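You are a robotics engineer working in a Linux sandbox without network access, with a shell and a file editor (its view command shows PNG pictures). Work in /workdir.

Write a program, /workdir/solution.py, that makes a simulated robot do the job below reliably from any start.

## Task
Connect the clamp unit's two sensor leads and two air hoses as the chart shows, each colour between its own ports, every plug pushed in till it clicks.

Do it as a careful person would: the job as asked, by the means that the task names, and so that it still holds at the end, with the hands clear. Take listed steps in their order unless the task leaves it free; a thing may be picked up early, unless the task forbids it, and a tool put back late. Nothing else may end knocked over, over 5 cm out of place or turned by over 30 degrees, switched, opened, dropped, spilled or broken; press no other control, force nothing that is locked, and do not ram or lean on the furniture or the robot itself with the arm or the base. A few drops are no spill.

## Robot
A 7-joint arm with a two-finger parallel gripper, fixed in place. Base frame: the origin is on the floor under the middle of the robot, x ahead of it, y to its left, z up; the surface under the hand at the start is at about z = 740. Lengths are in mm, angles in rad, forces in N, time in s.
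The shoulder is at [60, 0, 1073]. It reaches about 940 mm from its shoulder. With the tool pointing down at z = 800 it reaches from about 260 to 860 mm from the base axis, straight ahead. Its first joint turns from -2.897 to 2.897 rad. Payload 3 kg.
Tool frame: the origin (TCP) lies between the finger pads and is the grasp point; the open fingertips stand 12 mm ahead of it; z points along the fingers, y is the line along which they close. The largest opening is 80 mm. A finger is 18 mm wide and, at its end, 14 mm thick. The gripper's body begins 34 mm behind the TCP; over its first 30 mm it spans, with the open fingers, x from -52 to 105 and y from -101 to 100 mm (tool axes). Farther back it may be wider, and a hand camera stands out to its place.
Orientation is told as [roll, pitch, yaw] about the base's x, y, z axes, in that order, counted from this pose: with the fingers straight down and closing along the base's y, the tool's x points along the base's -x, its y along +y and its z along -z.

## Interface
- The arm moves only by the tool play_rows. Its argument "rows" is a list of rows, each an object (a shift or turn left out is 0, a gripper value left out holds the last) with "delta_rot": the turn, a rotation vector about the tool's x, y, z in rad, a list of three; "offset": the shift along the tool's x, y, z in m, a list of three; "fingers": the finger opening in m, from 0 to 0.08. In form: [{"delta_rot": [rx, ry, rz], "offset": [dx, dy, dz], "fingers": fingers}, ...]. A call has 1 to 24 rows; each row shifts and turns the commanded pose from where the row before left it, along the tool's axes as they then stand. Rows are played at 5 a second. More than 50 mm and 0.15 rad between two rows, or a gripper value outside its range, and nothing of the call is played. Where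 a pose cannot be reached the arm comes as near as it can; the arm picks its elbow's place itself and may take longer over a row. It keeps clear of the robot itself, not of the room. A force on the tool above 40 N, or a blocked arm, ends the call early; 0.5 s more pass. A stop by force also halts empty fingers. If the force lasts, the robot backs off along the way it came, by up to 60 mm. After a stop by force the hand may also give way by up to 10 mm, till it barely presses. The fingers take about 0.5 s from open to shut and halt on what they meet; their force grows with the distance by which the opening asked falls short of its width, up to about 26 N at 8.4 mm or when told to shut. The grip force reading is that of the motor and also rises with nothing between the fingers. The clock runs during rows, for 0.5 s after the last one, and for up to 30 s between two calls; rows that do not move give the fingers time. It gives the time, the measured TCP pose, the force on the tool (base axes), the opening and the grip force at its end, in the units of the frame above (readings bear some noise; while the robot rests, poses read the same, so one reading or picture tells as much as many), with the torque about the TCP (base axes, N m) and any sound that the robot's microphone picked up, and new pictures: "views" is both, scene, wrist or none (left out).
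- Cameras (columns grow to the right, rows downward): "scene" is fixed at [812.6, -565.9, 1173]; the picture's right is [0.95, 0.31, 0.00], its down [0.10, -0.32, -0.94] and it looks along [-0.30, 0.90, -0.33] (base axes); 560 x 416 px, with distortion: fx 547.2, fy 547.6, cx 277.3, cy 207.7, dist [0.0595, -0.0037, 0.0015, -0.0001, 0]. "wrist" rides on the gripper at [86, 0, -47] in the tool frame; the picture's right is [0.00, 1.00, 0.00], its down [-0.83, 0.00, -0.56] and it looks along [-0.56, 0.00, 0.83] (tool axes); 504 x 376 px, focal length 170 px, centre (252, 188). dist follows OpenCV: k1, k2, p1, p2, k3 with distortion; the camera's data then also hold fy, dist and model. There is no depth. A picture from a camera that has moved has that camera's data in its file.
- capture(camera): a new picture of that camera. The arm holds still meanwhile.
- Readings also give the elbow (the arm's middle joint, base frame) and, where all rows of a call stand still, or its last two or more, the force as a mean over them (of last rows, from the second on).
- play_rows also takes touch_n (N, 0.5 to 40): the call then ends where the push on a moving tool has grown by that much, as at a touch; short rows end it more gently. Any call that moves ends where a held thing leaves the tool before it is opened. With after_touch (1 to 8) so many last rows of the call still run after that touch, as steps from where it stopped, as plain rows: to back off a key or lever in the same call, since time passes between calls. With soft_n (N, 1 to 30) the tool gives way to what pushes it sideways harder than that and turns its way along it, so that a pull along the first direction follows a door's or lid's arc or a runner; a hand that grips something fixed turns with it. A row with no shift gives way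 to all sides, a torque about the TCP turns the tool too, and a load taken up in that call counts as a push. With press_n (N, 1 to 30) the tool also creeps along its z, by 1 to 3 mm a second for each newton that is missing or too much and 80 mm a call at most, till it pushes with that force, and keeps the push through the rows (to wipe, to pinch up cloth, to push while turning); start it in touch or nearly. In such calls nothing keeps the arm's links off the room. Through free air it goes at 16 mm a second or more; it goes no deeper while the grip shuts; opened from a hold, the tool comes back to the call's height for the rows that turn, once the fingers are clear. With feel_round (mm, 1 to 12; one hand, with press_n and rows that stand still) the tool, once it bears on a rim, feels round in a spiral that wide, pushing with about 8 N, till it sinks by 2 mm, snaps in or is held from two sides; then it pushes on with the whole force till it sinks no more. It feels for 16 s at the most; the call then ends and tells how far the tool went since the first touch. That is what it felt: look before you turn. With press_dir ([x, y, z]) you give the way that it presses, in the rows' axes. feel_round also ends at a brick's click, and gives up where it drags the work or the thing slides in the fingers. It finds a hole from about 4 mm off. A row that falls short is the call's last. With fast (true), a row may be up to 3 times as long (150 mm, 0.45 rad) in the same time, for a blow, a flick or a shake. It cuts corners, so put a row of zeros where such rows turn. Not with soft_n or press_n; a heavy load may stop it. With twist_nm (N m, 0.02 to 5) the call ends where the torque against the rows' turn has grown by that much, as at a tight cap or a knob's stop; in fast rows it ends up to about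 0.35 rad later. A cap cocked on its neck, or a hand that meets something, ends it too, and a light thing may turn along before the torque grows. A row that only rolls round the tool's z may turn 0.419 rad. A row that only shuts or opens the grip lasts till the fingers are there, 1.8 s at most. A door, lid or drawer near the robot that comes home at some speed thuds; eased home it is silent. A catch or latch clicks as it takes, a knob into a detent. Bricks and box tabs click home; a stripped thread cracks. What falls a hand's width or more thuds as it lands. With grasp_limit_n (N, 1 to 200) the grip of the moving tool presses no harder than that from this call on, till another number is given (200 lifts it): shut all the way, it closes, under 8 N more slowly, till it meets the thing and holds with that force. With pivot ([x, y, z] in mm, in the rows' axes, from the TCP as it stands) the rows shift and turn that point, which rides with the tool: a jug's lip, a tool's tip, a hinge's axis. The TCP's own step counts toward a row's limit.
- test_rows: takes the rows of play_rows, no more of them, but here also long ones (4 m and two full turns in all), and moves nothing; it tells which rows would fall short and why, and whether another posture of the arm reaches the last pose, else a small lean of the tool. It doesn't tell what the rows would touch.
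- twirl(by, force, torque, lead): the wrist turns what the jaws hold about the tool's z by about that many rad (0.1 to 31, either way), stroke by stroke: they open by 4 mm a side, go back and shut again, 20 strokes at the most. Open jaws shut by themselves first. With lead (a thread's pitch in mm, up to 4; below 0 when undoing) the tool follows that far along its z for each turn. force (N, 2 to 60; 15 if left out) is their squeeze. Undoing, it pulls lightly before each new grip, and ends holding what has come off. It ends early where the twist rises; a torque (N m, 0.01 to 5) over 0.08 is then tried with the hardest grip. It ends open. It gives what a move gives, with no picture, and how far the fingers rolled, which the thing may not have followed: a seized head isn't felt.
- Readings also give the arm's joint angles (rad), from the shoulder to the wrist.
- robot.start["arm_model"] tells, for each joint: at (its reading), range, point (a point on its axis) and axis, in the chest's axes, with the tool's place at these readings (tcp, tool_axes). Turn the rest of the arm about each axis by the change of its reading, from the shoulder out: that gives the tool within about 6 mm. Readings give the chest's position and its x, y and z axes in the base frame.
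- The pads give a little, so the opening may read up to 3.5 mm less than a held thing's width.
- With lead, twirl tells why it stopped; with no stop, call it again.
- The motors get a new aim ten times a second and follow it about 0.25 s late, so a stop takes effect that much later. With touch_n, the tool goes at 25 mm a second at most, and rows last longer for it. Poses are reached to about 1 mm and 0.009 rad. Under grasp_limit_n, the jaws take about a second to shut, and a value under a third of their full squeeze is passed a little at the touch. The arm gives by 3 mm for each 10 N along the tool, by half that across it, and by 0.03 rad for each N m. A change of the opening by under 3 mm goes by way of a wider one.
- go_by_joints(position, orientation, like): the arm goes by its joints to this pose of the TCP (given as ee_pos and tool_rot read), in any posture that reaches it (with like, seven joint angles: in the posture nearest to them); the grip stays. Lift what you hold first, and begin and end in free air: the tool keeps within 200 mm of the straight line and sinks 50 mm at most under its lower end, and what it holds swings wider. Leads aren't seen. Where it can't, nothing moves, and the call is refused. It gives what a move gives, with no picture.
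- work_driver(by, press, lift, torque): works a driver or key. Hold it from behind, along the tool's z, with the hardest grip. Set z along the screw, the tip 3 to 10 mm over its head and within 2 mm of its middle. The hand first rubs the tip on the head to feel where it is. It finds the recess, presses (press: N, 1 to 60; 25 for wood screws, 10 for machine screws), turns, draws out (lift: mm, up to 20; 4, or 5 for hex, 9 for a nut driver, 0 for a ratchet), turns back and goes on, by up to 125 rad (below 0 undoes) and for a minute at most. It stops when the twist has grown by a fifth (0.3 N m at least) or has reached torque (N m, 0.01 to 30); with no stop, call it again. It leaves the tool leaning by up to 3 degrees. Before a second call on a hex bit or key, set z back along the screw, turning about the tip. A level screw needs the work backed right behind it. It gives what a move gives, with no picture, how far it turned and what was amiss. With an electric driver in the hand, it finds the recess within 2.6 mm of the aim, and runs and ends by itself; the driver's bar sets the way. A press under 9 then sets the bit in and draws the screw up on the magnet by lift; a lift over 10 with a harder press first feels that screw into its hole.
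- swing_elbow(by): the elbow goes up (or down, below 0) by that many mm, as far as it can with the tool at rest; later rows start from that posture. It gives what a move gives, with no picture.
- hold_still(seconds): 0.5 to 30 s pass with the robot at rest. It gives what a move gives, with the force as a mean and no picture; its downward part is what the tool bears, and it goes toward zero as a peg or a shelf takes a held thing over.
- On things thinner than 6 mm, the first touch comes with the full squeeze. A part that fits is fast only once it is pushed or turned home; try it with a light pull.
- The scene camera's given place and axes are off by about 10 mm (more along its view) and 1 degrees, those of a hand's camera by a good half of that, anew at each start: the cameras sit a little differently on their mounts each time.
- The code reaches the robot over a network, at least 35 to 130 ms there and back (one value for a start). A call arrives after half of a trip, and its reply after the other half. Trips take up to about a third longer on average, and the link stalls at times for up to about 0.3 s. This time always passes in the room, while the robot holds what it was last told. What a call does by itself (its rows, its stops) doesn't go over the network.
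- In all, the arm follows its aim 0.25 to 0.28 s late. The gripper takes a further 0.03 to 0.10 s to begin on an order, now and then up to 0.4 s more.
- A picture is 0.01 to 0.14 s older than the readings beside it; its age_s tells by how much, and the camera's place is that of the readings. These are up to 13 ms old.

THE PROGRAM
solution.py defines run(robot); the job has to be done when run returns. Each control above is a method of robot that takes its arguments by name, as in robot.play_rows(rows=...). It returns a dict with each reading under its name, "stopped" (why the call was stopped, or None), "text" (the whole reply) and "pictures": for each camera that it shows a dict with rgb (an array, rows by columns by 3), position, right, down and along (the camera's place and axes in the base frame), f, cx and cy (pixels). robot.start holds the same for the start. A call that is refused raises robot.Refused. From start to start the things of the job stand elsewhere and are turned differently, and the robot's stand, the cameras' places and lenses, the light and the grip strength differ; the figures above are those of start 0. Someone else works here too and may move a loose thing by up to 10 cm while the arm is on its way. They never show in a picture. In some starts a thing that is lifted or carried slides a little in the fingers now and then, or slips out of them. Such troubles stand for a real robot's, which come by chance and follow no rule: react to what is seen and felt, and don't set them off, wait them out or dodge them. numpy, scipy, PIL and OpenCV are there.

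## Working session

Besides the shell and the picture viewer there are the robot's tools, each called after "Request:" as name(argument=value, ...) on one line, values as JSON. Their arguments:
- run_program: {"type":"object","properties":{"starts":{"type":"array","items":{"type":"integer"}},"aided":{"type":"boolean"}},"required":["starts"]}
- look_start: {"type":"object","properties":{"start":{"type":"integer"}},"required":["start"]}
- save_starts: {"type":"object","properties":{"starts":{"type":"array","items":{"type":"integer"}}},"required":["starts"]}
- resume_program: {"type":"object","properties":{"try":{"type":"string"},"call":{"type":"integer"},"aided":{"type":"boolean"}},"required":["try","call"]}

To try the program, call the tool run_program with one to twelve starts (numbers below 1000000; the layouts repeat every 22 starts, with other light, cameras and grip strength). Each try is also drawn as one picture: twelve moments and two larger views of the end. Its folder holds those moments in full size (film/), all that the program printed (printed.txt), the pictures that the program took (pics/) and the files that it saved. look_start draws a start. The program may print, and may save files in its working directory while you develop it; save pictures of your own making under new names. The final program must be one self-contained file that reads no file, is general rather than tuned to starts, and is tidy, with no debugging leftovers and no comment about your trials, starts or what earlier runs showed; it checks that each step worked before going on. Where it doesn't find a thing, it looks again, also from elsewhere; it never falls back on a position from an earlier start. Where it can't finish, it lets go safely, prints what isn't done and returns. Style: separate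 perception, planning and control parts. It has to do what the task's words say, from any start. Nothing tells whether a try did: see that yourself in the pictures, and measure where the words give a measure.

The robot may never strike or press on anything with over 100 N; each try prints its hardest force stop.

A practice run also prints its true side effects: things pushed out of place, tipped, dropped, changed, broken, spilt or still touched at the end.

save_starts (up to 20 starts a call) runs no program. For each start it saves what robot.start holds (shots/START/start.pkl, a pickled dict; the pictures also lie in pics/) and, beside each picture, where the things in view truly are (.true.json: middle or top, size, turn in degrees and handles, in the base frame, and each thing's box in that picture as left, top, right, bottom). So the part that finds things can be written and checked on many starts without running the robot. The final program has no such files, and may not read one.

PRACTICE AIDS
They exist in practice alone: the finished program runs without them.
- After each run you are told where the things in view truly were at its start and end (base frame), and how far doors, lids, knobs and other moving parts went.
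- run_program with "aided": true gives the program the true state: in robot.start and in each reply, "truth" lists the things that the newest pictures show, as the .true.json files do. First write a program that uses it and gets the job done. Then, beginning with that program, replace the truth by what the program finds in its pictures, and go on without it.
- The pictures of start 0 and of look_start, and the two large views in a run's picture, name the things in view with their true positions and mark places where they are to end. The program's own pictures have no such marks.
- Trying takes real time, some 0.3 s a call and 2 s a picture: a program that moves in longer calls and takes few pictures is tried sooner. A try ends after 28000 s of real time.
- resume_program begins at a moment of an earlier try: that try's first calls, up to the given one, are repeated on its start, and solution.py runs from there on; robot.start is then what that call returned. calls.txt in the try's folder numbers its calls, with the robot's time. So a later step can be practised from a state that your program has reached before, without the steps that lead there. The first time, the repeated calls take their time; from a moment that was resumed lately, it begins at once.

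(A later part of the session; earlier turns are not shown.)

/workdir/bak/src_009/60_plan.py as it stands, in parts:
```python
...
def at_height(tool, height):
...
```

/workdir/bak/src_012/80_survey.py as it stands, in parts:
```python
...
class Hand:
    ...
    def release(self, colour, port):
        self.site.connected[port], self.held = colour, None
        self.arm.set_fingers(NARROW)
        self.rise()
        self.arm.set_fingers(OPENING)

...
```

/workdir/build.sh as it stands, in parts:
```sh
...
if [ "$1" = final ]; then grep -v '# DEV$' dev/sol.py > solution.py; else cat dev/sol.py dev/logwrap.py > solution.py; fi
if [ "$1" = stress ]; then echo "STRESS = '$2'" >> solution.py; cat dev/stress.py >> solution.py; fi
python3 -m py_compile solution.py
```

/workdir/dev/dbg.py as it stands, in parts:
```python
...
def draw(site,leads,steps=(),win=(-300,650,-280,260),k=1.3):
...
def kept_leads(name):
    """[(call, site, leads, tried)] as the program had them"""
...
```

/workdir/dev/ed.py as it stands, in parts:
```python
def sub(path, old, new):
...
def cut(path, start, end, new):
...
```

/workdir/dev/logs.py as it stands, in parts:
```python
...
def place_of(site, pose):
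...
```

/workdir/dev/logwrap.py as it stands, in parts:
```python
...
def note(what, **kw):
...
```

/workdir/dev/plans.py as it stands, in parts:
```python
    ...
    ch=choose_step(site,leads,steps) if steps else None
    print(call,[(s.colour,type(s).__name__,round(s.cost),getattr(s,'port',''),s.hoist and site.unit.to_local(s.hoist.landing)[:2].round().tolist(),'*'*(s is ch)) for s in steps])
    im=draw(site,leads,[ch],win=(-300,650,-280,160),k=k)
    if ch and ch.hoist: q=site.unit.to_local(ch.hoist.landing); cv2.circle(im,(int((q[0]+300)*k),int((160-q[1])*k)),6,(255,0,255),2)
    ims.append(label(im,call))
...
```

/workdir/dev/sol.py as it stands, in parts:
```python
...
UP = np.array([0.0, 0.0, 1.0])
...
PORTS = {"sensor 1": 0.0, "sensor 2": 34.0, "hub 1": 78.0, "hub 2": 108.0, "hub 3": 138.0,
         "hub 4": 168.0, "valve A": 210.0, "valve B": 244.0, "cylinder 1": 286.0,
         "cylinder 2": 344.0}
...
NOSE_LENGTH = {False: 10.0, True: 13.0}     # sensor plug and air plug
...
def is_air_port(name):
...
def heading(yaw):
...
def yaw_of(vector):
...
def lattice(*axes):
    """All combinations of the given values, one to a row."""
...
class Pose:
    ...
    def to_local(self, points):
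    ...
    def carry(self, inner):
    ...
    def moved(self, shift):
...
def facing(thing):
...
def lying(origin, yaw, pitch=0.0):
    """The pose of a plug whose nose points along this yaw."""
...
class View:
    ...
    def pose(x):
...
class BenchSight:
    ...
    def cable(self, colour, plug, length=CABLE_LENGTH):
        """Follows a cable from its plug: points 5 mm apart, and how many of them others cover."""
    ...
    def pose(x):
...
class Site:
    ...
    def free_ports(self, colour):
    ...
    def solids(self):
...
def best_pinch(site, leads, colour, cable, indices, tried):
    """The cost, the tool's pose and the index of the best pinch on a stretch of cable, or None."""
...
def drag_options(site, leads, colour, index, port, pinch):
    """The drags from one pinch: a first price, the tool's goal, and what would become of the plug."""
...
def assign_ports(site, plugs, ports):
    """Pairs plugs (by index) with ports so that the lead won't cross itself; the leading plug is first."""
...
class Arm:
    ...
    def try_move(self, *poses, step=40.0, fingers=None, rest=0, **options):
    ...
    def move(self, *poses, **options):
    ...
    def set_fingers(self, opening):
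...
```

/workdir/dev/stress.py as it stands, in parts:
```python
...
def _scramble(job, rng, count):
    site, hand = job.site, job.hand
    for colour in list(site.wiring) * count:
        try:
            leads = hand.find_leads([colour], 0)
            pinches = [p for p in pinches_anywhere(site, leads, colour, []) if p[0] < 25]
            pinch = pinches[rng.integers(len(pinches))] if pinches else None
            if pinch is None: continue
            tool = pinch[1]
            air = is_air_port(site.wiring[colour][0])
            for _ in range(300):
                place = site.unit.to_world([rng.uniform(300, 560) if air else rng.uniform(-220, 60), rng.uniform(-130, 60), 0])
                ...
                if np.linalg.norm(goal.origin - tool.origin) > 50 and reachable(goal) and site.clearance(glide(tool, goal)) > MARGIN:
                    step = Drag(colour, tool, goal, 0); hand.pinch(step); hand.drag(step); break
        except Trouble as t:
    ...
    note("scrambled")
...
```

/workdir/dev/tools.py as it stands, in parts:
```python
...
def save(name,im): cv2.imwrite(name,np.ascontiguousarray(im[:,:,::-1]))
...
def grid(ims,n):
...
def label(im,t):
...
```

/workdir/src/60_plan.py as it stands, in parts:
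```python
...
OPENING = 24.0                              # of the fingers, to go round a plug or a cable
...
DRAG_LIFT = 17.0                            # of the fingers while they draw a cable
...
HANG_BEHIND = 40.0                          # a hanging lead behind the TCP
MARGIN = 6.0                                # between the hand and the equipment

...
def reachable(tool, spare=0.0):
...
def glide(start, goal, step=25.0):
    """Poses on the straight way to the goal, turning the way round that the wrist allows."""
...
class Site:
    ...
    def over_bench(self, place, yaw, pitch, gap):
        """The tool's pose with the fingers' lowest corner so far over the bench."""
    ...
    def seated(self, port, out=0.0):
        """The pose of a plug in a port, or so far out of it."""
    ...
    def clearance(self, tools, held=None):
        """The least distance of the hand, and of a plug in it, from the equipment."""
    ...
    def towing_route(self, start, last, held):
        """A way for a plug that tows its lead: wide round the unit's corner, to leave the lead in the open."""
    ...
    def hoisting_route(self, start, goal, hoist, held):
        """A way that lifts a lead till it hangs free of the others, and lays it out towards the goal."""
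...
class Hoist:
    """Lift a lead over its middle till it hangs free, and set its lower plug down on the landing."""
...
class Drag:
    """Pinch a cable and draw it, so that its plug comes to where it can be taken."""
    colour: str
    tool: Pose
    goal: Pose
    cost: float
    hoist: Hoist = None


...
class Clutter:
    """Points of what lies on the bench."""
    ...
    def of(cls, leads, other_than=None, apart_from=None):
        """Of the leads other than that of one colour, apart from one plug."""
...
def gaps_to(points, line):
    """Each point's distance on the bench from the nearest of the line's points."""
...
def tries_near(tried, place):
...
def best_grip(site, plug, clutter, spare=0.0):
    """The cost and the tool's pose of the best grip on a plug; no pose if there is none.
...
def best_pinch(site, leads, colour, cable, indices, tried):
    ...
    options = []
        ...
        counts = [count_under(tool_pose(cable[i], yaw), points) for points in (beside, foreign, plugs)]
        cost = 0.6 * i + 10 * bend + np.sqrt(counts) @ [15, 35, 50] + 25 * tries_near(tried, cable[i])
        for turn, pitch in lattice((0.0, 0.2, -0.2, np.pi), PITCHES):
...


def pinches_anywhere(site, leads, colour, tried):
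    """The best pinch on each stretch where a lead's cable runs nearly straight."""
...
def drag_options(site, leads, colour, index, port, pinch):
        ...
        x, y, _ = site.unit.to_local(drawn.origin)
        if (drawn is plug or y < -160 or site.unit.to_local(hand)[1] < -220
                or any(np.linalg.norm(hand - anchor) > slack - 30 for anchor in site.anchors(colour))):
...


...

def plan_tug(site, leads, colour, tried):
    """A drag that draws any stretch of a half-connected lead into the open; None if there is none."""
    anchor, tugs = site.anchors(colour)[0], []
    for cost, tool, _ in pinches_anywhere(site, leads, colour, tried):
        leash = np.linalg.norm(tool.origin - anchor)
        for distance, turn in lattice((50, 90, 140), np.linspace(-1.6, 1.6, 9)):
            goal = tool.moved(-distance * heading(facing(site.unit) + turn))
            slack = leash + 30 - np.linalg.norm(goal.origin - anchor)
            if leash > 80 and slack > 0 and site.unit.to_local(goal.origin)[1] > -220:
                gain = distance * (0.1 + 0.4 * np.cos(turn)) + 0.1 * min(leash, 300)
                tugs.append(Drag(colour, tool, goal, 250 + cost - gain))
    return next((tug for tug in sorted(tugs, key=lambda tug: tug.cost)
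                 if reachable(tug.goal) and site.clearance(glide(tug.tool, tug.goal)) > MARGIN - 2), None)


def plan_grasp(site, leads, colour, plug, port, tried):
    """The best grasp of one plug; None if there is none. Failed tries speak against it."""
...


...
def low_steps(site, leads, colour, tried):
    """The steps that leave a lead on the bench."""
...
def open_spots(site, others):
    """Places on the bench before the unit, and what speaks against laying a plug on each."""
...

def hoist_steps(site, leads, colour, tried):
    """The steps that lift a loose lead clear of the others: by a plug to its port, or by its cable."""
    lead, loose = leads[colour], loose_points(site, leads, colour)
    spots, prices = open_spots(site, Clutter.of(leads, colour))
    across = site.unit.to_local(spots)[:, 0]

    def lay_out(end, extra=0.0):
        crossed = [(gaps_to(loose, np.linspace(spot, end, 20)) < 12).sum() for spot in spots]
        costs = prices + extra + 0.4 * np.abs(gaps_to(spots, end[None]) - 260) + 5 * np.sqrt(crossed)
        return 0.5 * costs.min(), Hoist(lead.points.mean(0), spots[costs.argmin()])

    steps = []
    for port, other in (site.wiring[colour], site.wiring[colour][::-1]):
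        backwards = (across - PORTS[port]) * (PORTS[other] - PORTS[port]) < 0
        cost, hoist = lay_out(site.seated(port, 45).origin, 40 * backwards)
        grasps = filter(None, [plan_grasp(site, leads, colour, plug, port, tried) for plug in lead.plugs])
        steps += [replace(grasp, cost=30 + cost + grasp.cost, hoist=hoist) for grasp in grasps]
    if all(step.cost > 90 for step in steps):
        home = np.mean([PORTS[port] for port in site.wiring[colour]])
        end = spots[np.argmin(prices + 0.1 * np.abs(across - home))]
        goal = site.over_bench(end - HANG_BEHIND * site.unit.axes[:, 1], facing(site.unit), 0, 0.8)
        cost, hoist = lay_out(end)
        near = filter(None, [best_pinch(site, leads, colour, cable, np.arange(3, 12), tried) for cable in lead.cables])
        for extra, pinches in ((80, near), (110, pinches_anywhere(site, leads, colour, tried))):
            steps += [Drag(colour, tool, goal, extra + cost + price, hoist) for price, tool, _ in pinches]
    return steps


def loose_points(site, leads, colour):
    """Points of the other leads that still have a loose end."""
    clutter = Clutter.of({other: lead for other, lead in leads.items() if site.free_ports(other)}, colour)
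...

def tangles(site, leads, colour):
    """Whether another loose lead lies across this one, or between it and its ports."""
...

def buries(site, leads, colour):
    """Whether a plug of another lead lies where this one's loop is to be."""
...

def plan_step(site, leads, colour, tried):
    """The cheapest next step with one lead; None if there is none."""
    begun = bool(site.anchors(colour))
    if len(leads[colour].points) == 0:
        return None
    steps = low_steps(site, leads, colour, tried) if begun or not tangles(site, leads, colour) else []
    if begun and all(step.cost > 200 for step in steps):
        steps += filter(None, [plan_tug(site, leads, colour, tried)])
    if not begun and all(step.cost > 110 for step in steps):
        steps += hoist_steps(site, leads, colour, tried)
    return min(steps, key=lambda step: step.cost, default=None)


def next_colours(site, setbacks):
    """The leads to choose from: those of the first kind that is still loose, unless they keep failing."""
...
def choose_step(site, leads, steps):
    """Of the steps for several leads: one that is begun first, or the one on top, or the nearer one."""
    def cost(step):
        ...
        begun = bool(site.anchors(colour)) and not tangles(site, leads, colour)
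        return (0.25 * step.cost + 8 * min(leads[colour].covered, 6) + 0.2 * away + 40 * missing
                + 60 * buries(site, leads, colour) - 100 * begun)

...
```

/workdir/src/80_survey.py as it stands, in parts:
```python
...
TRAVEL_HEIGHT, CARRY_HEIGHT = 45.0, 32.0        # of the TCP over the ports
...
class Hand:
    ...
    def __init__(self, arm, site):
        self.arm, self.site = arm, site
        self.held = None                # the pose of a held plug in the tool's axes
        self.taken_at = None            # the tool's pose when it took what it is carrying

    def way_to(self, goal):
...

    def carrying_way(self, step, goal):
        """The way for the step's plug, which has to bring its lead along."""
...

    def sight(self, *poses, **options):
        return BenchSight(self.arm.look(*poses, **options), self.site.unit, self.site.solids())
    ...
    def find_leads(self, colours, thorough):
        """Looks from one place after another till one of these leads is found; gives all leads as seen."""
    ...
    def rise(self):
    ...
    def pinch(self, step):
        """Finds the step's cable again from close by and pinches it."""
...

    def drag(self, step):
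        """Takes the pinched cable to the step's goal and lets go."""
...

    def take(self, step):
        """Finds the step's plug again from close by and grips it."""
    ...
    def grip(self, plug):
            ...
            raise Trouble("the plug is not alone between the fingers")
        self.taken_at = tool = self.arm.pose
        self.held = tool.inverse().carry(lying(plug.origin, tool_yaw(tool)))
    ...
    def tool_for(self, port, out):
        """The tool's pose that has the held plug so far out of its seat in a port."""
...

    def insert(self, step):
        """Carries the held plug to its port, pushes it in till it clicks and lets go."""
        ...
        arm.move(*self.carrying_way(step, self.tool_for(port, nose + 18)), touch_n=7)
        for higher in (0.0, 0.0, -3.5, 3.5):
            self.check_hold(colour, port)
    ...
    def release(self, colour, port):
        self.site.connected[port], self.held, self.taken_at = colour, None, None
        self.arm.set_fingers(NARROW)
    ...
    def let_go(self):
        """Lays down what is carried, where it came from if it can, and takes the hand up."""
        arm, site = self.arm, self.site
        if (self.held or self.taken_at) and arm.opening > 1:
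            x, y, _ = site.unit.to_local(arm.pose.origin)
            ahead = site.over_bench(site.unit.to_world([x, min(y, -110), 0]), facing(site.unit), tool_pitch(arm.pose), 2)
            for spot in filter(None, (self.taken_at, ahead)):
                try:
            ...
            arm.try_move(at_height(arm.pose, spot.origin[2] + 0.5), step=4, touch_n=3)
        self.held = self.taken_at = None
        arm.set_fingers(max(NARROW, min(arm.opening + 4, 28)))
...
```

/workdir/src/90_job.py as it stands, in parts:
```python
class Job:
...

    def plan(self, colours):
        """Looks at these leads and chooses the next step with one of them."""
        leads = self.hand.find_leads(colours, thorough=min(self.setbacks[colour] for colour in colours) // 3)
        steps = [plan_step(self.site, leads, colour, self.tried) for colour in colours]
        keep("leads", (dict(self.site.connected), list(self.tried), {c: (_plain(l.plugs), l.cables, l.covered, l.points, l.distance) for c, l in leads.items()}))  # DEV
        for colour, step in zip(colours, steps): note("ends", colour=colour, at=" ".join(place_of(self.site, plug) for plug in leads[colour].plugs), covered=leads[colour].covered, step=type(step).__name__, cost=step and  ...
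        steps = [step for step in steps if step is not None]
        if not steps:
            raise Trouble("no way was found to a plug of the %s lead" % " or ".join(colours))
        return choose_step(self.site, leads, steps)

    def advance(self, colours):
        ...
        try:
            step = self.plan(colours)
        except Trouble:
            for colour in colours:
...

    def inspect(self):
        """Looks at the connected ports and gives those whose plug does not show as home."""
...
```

```bash
cd /workdir; cat > /tmp/e3.py <<'E'
import sys; sys.path.insert(0,'dev')
from ed import *
P='src/60_plan.py'
sub(P,'''    goal: Pose
    cost: float
    hoist: Hoist = None
''','''    goal: Pose
    cost: float
''')
sub(P,"+ 25 * tries_near(tried, cable[i])","+ 45 * tries_near(tried, cable[i])")
cut(P,'def plan_tug','def plan_grasp','''def plan_tug(site, leads, colour, tried):
    """A drag that draws any stretch of a lead into the open, for when its plugs can't be got at."""
    anchors, tugs = site.anchors(colour), []
    for cost, tool, _ in pinches_anywhere(site, leads, colour, tried):
        leash = min([np.linalg.norm(tool.origin - anchor) for anchor in anchors], default=300)
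        for distance, turn in lattice((50, 90, 140), np.linspace(-1.6, 1.6, 9)):
            goal = tool.moved(-distance * heading(facing(site.unit) + turn))
            if (leash > 80 and site.unit.to_local(goal.origin)[1] > FRONT_LIMIT
                    and all(np.linalg.norm(goal.origin - anchor) < leash + 30 for anchor in anchors)):
                gain = distance * (0.1 + 0.4 * np.cos(turn)) + 0.1 * min(leash, 300)
                tugs.append(Drag(colour, tool, goal, 250 + cost - gain))
    return next((tug for tug in sorted(tugs, key=lambda tug: tug.cost)
                 if reachable(tug.goal) and site.clearance(glide(tug.tool, tug.goal)) > MARGIN - 2), None)


''')
sub(P,"site.unit.to_local(hand)[1] < -220","site.unit.to_local(hand)[1] < FRONT_LIMIT")
sub(P,'''MARGIN = 6.0 ''','''FRONT_LIMIT = -215.0                        # before the ports: cables are not drawn nearer to the bench's edge
MARGIN = 6.0 ''')
cut(P,'def hoist_steps','def loose_points','''def hoist_steps(site, leads, colour, tried):
    """The grasps that lift a lead clear of the others on the way to its first port."""
    lead, loose, steps = leads[colour], loose_points(site, leads, colour), []
    spots, prices = open_spots(site, Clutter.of(leads, colour))
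    across = site.unit.to_local(spots)[:, 0]
    for port, other in (site.wiring[colour], site.wiring[colour][::-1]):
        end = site.seated(port, 45).origin
        backwards = (across - PORTS[port]) * (PORTS[other] - PORTS[port]) < 0
        crossed = [(gaps_to(loose, np.linspace(spot, end, 20)) < 12).sum() for spot in spots]
        costs = prices + 40 * backwards + 0.4 * np.abs(gaps_to(spots, end[None]) - 260) + 5 * np.sqrt(crossed)
        hoist = Hoist(lead.points.mean(0), spots[costs.argmin()])
        grasps = filter(None, [plan_grasp(site, leads, colour, plug, port, tried) for plug in lead.plugs])
        steps += [replace(grasp, cost=30 + 0.5 * costs.min() + grasp.cost, hoist=hoist) for grasp in grasps]
    return steps


def resting_pose(site, leads, step, tried):
    """Where to lay down a plug that did not go in. A begun lead is drawn straight, to undo loops."""
    if not site.anchors(step.colour):
        return site.over_bench(site.seated(step.port, 100).origin, facing(site.unit), 0, 2)
    anchor, along = site.anchors(step.colour)[0], site.unit.axes[:, 0]
    spots, prices = open_spots(site, Clutter.of(leads, step.colour))
    sides = np.sign((spots - anchor) @ along)
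    backwards = sides != np.sign((site.seated(step.port).origin - anchor) @ along)
    failures = (sides[:, None] == np.sign((np.array(tried) - anchor) @ along)).sum(1)
    spot = spots[np.argmin(prices + np.abs(gaps_to(spots, anchor[None]) - 255) + 50 * backwards + 35 * failures)]
    return best_grip(site, lying(spot, yaw_of(spot - anchor)), Clutter.of({}))[1]


''')
sub(P,'''def buries(''','''def crosses_itself(lead):
    cables = [cable[:, :2] for cable in lead.cables if len(cable) > 2] or [np.zeros((0, 2))]
    points = np.concatenate([cable[1:-1] for cable in cables])
    ways = np.concatenate([cable[2:] - cable[:-2] for cable in cables])
    ways /= np.linalg.norm(ways, axis=1, keepdims=True)
    return ((np.linalg.norm(points[:, None] - points, axis=2) < 4) & (np.abs(ways @ ways.T) < 0.85)).any()


def buries(''')
cut(P,'def plan_step','def next_colours','''def plan_step(site, leads, colour, tried):
    """The cheapest next step with one lead; None if there is none."""
    if len(leads[colour].points) == 0:
        return None
    steps = low_steps(site, leads, colour, tried)
    if not site.anchors(colour) and (tangles(site, leads, colour) or crosses_itself(leads[colour])):
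        steps = [replace(step, cost=step.cost + 40) for step in steps if isinstance(step, Drag)]
        steps += hoist_steps(site, leads, colour, tried)
    if all(step.cost > 200 for step in steps):
        steps += filter(None, [plan_tug(site, leads, colour, tried)])
    return min(steps, key=lambda step: step.cost, default=None)


''')
sub(P,'''        return (0.25 * step.cost + 8 * min(leads[colour].covered, 6) + 0.2 * away + 40 * missing
                + 60 * buries(site, leads, colour) - 100 * begun)''','''        return (0.4 * step.cost + 6 * min(leads[colour].covered, 6) + 0.2 * away + 40 * missing
                + 60 * buries(site, leads, colour) - 130 * begun)''')

P='src/80_survey.py'
sub(P,"        self.taken_at = None            # the tool's pose when it took what it is carrying","        self.put_down_at = None         # the tool's pose for laying that plug down, if need be")
cut(P,'    def drag(self, step):','    def take(','''    def drag(self, goal):
        """Draws the pinched cable to the goal and lets go."""
        arm = self.arm
        arm.move(*[pose.moved(UP * DRAG_LIFT) for pose in [arm.pose] + glide(arm.pose, goal, 15)], touch_n=6)
        arm.try_move(goal.moved(UP * 4), step=3, touch_n=3)
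        arm.set_fingers(OPENING)
        self.rise()

''')
sub(P,"self.taken_at = tool = self.arm.pose","self.put_down_at = tool = self.arm.pose")
cut(P,'    def carrying_way','    def sight(','')
cut(P,'    def insert(self, step):','        for higher in','''    def carry(self, step):
        """Brings the held plug, and its lead after it, before its port."""
        site, start = self.site, self.arm.pose
        goal = self.tool_for(step.port, NOSE_LENGTH[is_air_port(step.port)] + 18)
        above = at_height(goal, site.unit.origin[2] + CARRY_HEIGHT)
        if step.hoist is not None:
            way = site.hoisting_route(start, above, step.hoist, self.held)
        elif site.anchors(step.colour):
            way = self.way_to(goal)
        else:
            way = site.towing_route(start, above, self.held)
        self.arm.move(*way, touch_n=7)

    def insert(self, colour, port):
        """Pushes the held plug into its port till it clicks, and lets go."""
        arm, nose = self.arm, NOSE_LENGTH[is_air_port(port)]
''')
sub(P,"self.site.connected[port], self.held, self.taken_at = colour, None, None","self.site.connected[port], self.held = colour, None")
sub(P,"        self.taken_at = None\n","        self.put_down_at = None\n")
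sub(P,'''        """Lays down what is carried, where it came from if it can, and takes the hand up."""
        arm, site = self.arm, self.site
        if (self.held or self.taken_at) and arm.opening > 1:''','''        """Lays a held plug down, at the place for it or else before the unit, and takes the hand up."""
        arm, site = self.arm, self.site
        if self.held is not None and arm.opening > 11:''')
sub(P,"(self.taken_at, ahead)","(self.put_down_at, ahead)")
sub(P,"self.held = self.taken_at = None","self.held = None")

P='src/90_job.py'
sub(P,'''    def plan(self, colours):
        """Looks at these leads and chooses the next step with one of them."""
        leads = self.hand.find_leads(colours, thorough=min(self.setbacks[colour] for colour in colours) // 3)
''','''    def plan(self, colours, leads):
        """Chooses the next step with one of these leads."""
''')
sub(P,'''        if not steps:
''','''        if not steps:
            for colour in colours:
                self.setbacks[colour] += 4
''')
cut(P,'''        try:
            step = self.plan(colours)''','''    def inspect''','''        hand = self.hand
        leads = hand.find_leads(colours, thorough=min(self.setbacks[colour] for colour in colours) // 3)
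        step = self.plan(colours, leads)
        note("chosen", colour=step.colour)  # DEV
        self.setbacks[step.colour] += 1
        self.tried.append(step.tool.origin)
        if isinstance(step, Drag):
            hand.pinch(step)
            hand.drag(step.goal)
            return
        hand.take(step)
        hand.carry(step)
        try:
            hand.insert(step.colour, step.port)
        except Trouble:
            hand.put_down_at = resting_pose(self.site, leads, step, self.tried)
            raise
        self.setbacks[step.colour] = 0
        self.tried.clear()

''')
sub(P,"landing=step and step.hoist and self.site.unit.to_local(step.hoist.landing)[:2]","landing=getattr(step, 'hoist', None) and self.site.unit.to_local(step.hoist.landing)[:2]")
sub('dev/stress.py',"hand.drag(step); break","hand.drag(goal); break")
sub('dev/plans.py',"s.hoist and","getattr(s,'hoist',0) and")
sub('dev/plans.py',"if ch and ch.hoist","if getattr(ch,'hoist',0)")
E
python3 /tmp/e3.py && ./build.sh && cd dev && cat > t8.py <<'E'
from dbg import *
for name in sorted(os.path.basename(p) for p in glob.glob('../runs/014_*')):
    out=[]
    for call,site,leads,tried in kept_leads(name):
        cs=next_colours(site,dict.fromkeys(W,0))
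        if any(site.anchors(c) for c in cs) : continue
        steps=[s for s in (plan_step(site,leads,c,tried) for c in cs) if s]
        ch=choose_step(site,leads,steps) if steps else None
        out.append('%d:'%call+','.join(s.colour[0]+('H' if getattr(s,'hoist',0) else type(s).__name__[0])+str(round(s.cost))+'x'*bool(crosses_itself(leads[s.colour]))+'*'*(s is ch) for s in steps))
    print(name,' '.join(out))
E
python3 t8.py; grep -n "" ../runs/014_start15/calls.txt | sed -n 84,90p
```

```text
014_start10 14:yH55,gH31* 50:gG28* 85:rH65,bH31* 119:rG14*
014_start15 13:yH30*,gD86 28:yH30*,gD161 34:yH30*,gD156 70:gH34x*
014_start16 13:yH38,gG7* 45:yG0* 79:rD154,bH44* 113:rH44x*
014_start17 14:yH30*,gH31 50:gH31x* 111:rH58,bG0* 145:rG7*
014_start18 14:yH30,gG0* 47:yG0* 81:rH45*,bD170 116:bD130* 129:bG0*
014_start2 13:yH30*,gH38 49:gD114* 63:gG7* 97:rH50,bG7* 130:rG0*
014_start3 14:yH45,gH31* 50:gG0* 85:rH50,bD87* 97:rH38,bH30* 131:rG0*
014_start8 14:yH30,gH47* 50:yG0* 96:rD190,bG0* 129:rD155* 143:rD124* 156:rD114* 170:rD58* 184:rG0*
014_start9 14:yH42,gD79* 26:yH30,gH31* 61:yG0* 110:rH50*,bD198 123:rG0* 160: 169: 178: 189: 198: 207: 216: 227:
84:84 349.9 s play_rows
85:85 351.3 s play_rows
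86:86 354.6 s play_rows
87:87 361.6 s play_rows
88:88 364.8 s play_rows
89:89 375.1 s play_rows
90:90 378.1 s play_rows
```

```bash
cd /workdir/dev; cat > t9.py <<'E'
from dbg import *
ims=[];k=.62
for name,calls in eval(sys.argv[1]):
    for call,site,leads,tried in kept_leads(name):
        if call not in calls: continue
        cs=next_colours(site,dict.fromkeys(W,0)); steps=[s for s in (plan_step(site,leads,c,tried) for c in cs) if s]
        ch=choose_step(site,leads,steps) if steps else None
        im=draw(site,leads,[ch],win=(-300,650,-280,160),k=k)
        if getattr(ch,'hoist',0): q=site.unit.to_local(ch.hoist.landing); cv2.circle(im,(int((q[0]+300)*k),int((160-q[1])*k)),6,(255,0,255),2)
        ims.append(label(im,f'{name} {call}'))
save('v/a.png',grid(ims,3))
E
python3 t9.py "[('014_start16',[113]),('014_start17',[50]),('014_start2',[49,63]),('014_start8',[129,143,156,170,184])]"; grep -E "pinch|trouble" ../runs/014_start8/notes.txt
```

```text
73 pinch short=0.09 width=2.50 pitch=0.00 at=(-1,-139,37d) to=(-1,-204,18d)
137 pinch short=1.30 width=2.20 pitch=-0.24 at=(400,-69,78d) to=(437,-123,92d)
150 pinch short=1.29 width=2.60 pitch=0.00 at=(408,-92,-2d) to=(407,-132,1d)
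163 pinch short=0.29 width=2.50 pitch=0.00 at=(406,-117,-8d) to=(406,-157,-5d)
177 pinch short=0.69 width=2.70 pitch=0.00 at=(406,-149,-5d) to=(525,-157,43d)
208 pinch short=0.39 width=2.30 pitch=0.00 at=(370,-124,-36d) to=(369,-214,-11d)
```

View /workdir/v/a.png

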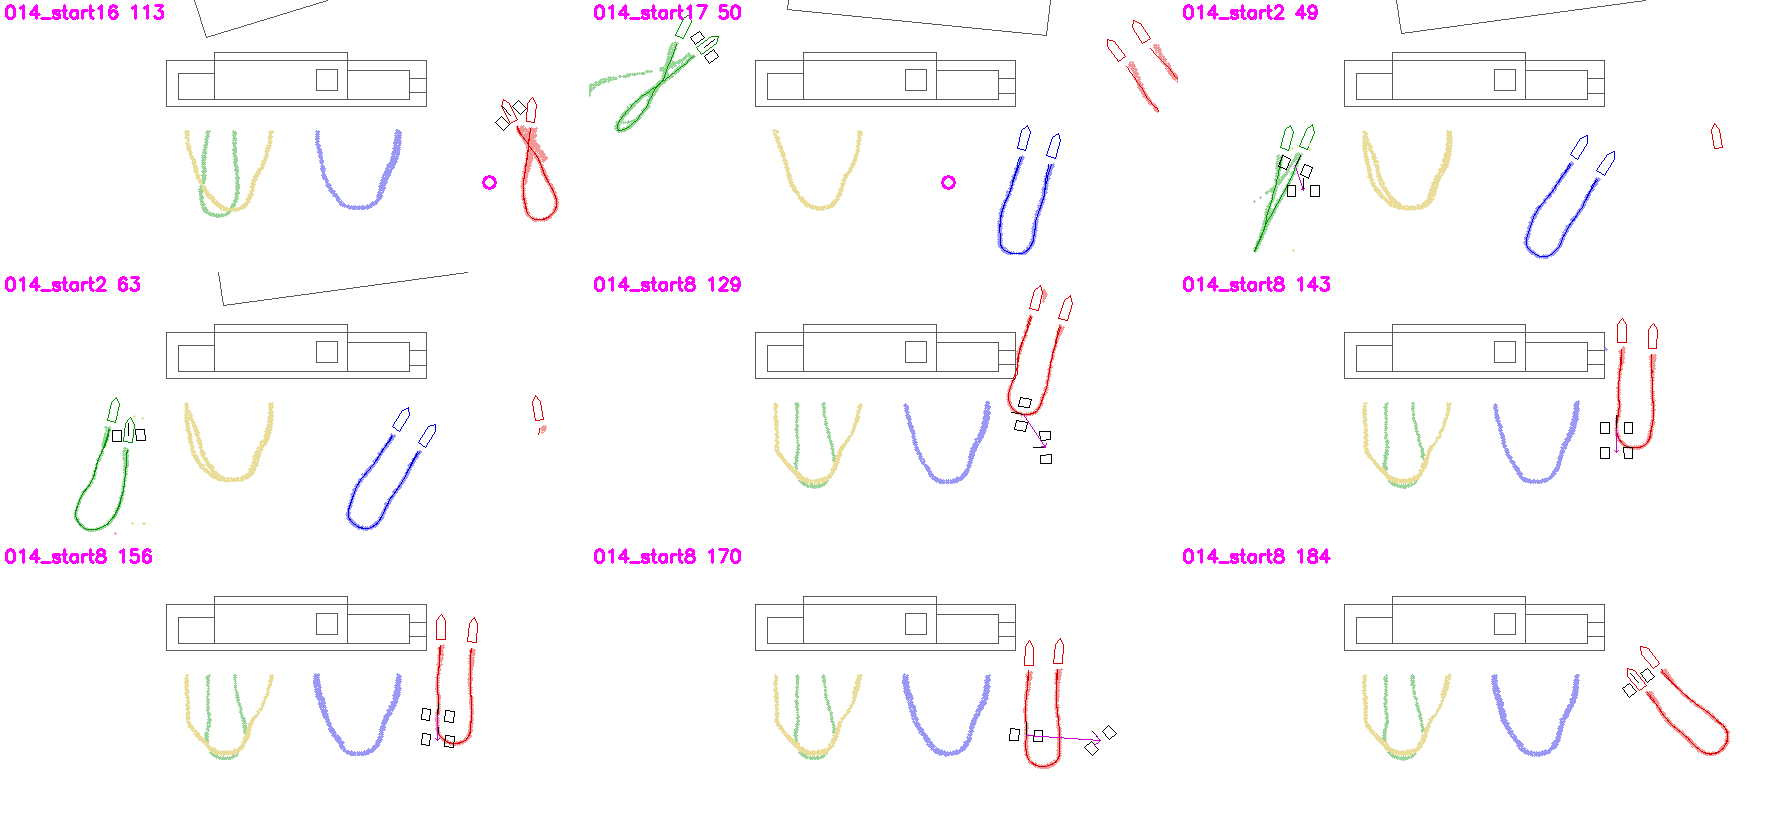

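```bash
cd /workdir/dev; cat > t10.py <<'E'
from dbg import *
for call,site,leads,tried in kept_leads('014_start8'):
    if call not in (129,143,156): continue
    colour='red'; index,port=assign_ports(site,leads[colour].plugs,site.free_ports(colour))[0]
    print('call',call)
    for stretch in ((3, 10), (10, 20), (20, 34), (34, 46)):
        p=best_pinch(site,leads,colour,leads[colour].cables[index],np.arange(*stretch),tried)
        if not p: continue
        print(' pinch',round(p[0]),place_of(site,p[1]),p[2])
        rows=[]
        for price,tool,goal,drawn,track,around in drag_options(site,leads,colour,index,port,p):
            gaps=np.min([s.distance(track) for s in site.solids()],axis=0); rub=max(min(gaps[0],12)-gaps.min(),0)
            g=best_grip(site,drawn,around,18)[0]
            rows.append((round(price+4*rub+min(g,60)),round(price),round(rub),np.round(g),round(site.clearance(glide(tool,goal))),bool(reachable(goal)),place_of(site,goal),place_of(site,drawn)))
        for r in sorted(rows)[:2]+[r for r in sorted(rows) if r[3]<60][:3]: print('   ',*r)
E
python3 t10.py
```

```text
call 129
 pinch 40 (400,-70,80d) 35
    125 65 0 inf 12 True (400,-110,82d) (417,74,-5d)
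    125 65 0 inf 12 True (412,-108,85d) (419,77,-2d)
call 143
 pinch 75 (411,-62,7d) 19
    152 92 0 inf 25 True (423,-100,12d) (417,22,3d)
    153 93 0 inf 24 True (434,-95,16d) (418,27,7d)
 pinch 18 (407,-92,0d) 25
    94 34 0 inf 34 True (407,-132,1d) (414,21,-3d)
    94 34 0 inf 35 True (419,-130,5d) (416,23,1d)
 pinch 25 (433,-124,83d) 34
    102 42 0 inf 37 True (396,-177,72d) (415,7,-6d)
    102 42 0 inf 37 True (421,-162,79d) (418,23,1d)
call 156
 pinch 56 (407,-92,3d) 17
    125 65 0 inf 37 True (426,-154,11d) (414,-42,6d)
    127 67 0 171.0 37 True (458,-166,22d) (425,-58,17d)
 pinch 14 (406,-117,-6d) 22
    84 24 0 inf 42 True (406,-157,-5d) (410,-19,-2d)
    84 24 0 inf 45 True (418,-155,-1d) (412,-17,3d)
 pinch 25 (432,-162,87d) 34
    96 36 0 inf 50 True (420,-200,83d) (414,-16,2d)
    96 36 0 inf 54 True (432,-202,86d) (415,-18,5d)
```

```bash
cd /workdir && ls && wc -l src/*.py
```

```text
__pycache__
bak
build.sh
dev
pics
runs
shots
solution.py
src
start0
v
  187 src/10_base.py
   67 src/20_view.py
  163 src/30_unit.py
   52 src/40_chart.py
  310 src/50_leads.py
  450 src/60_plan.py
   81 src/70_arm.py
  292 src/80_survey.py
  108 src/90_job.py
 1710 total
```

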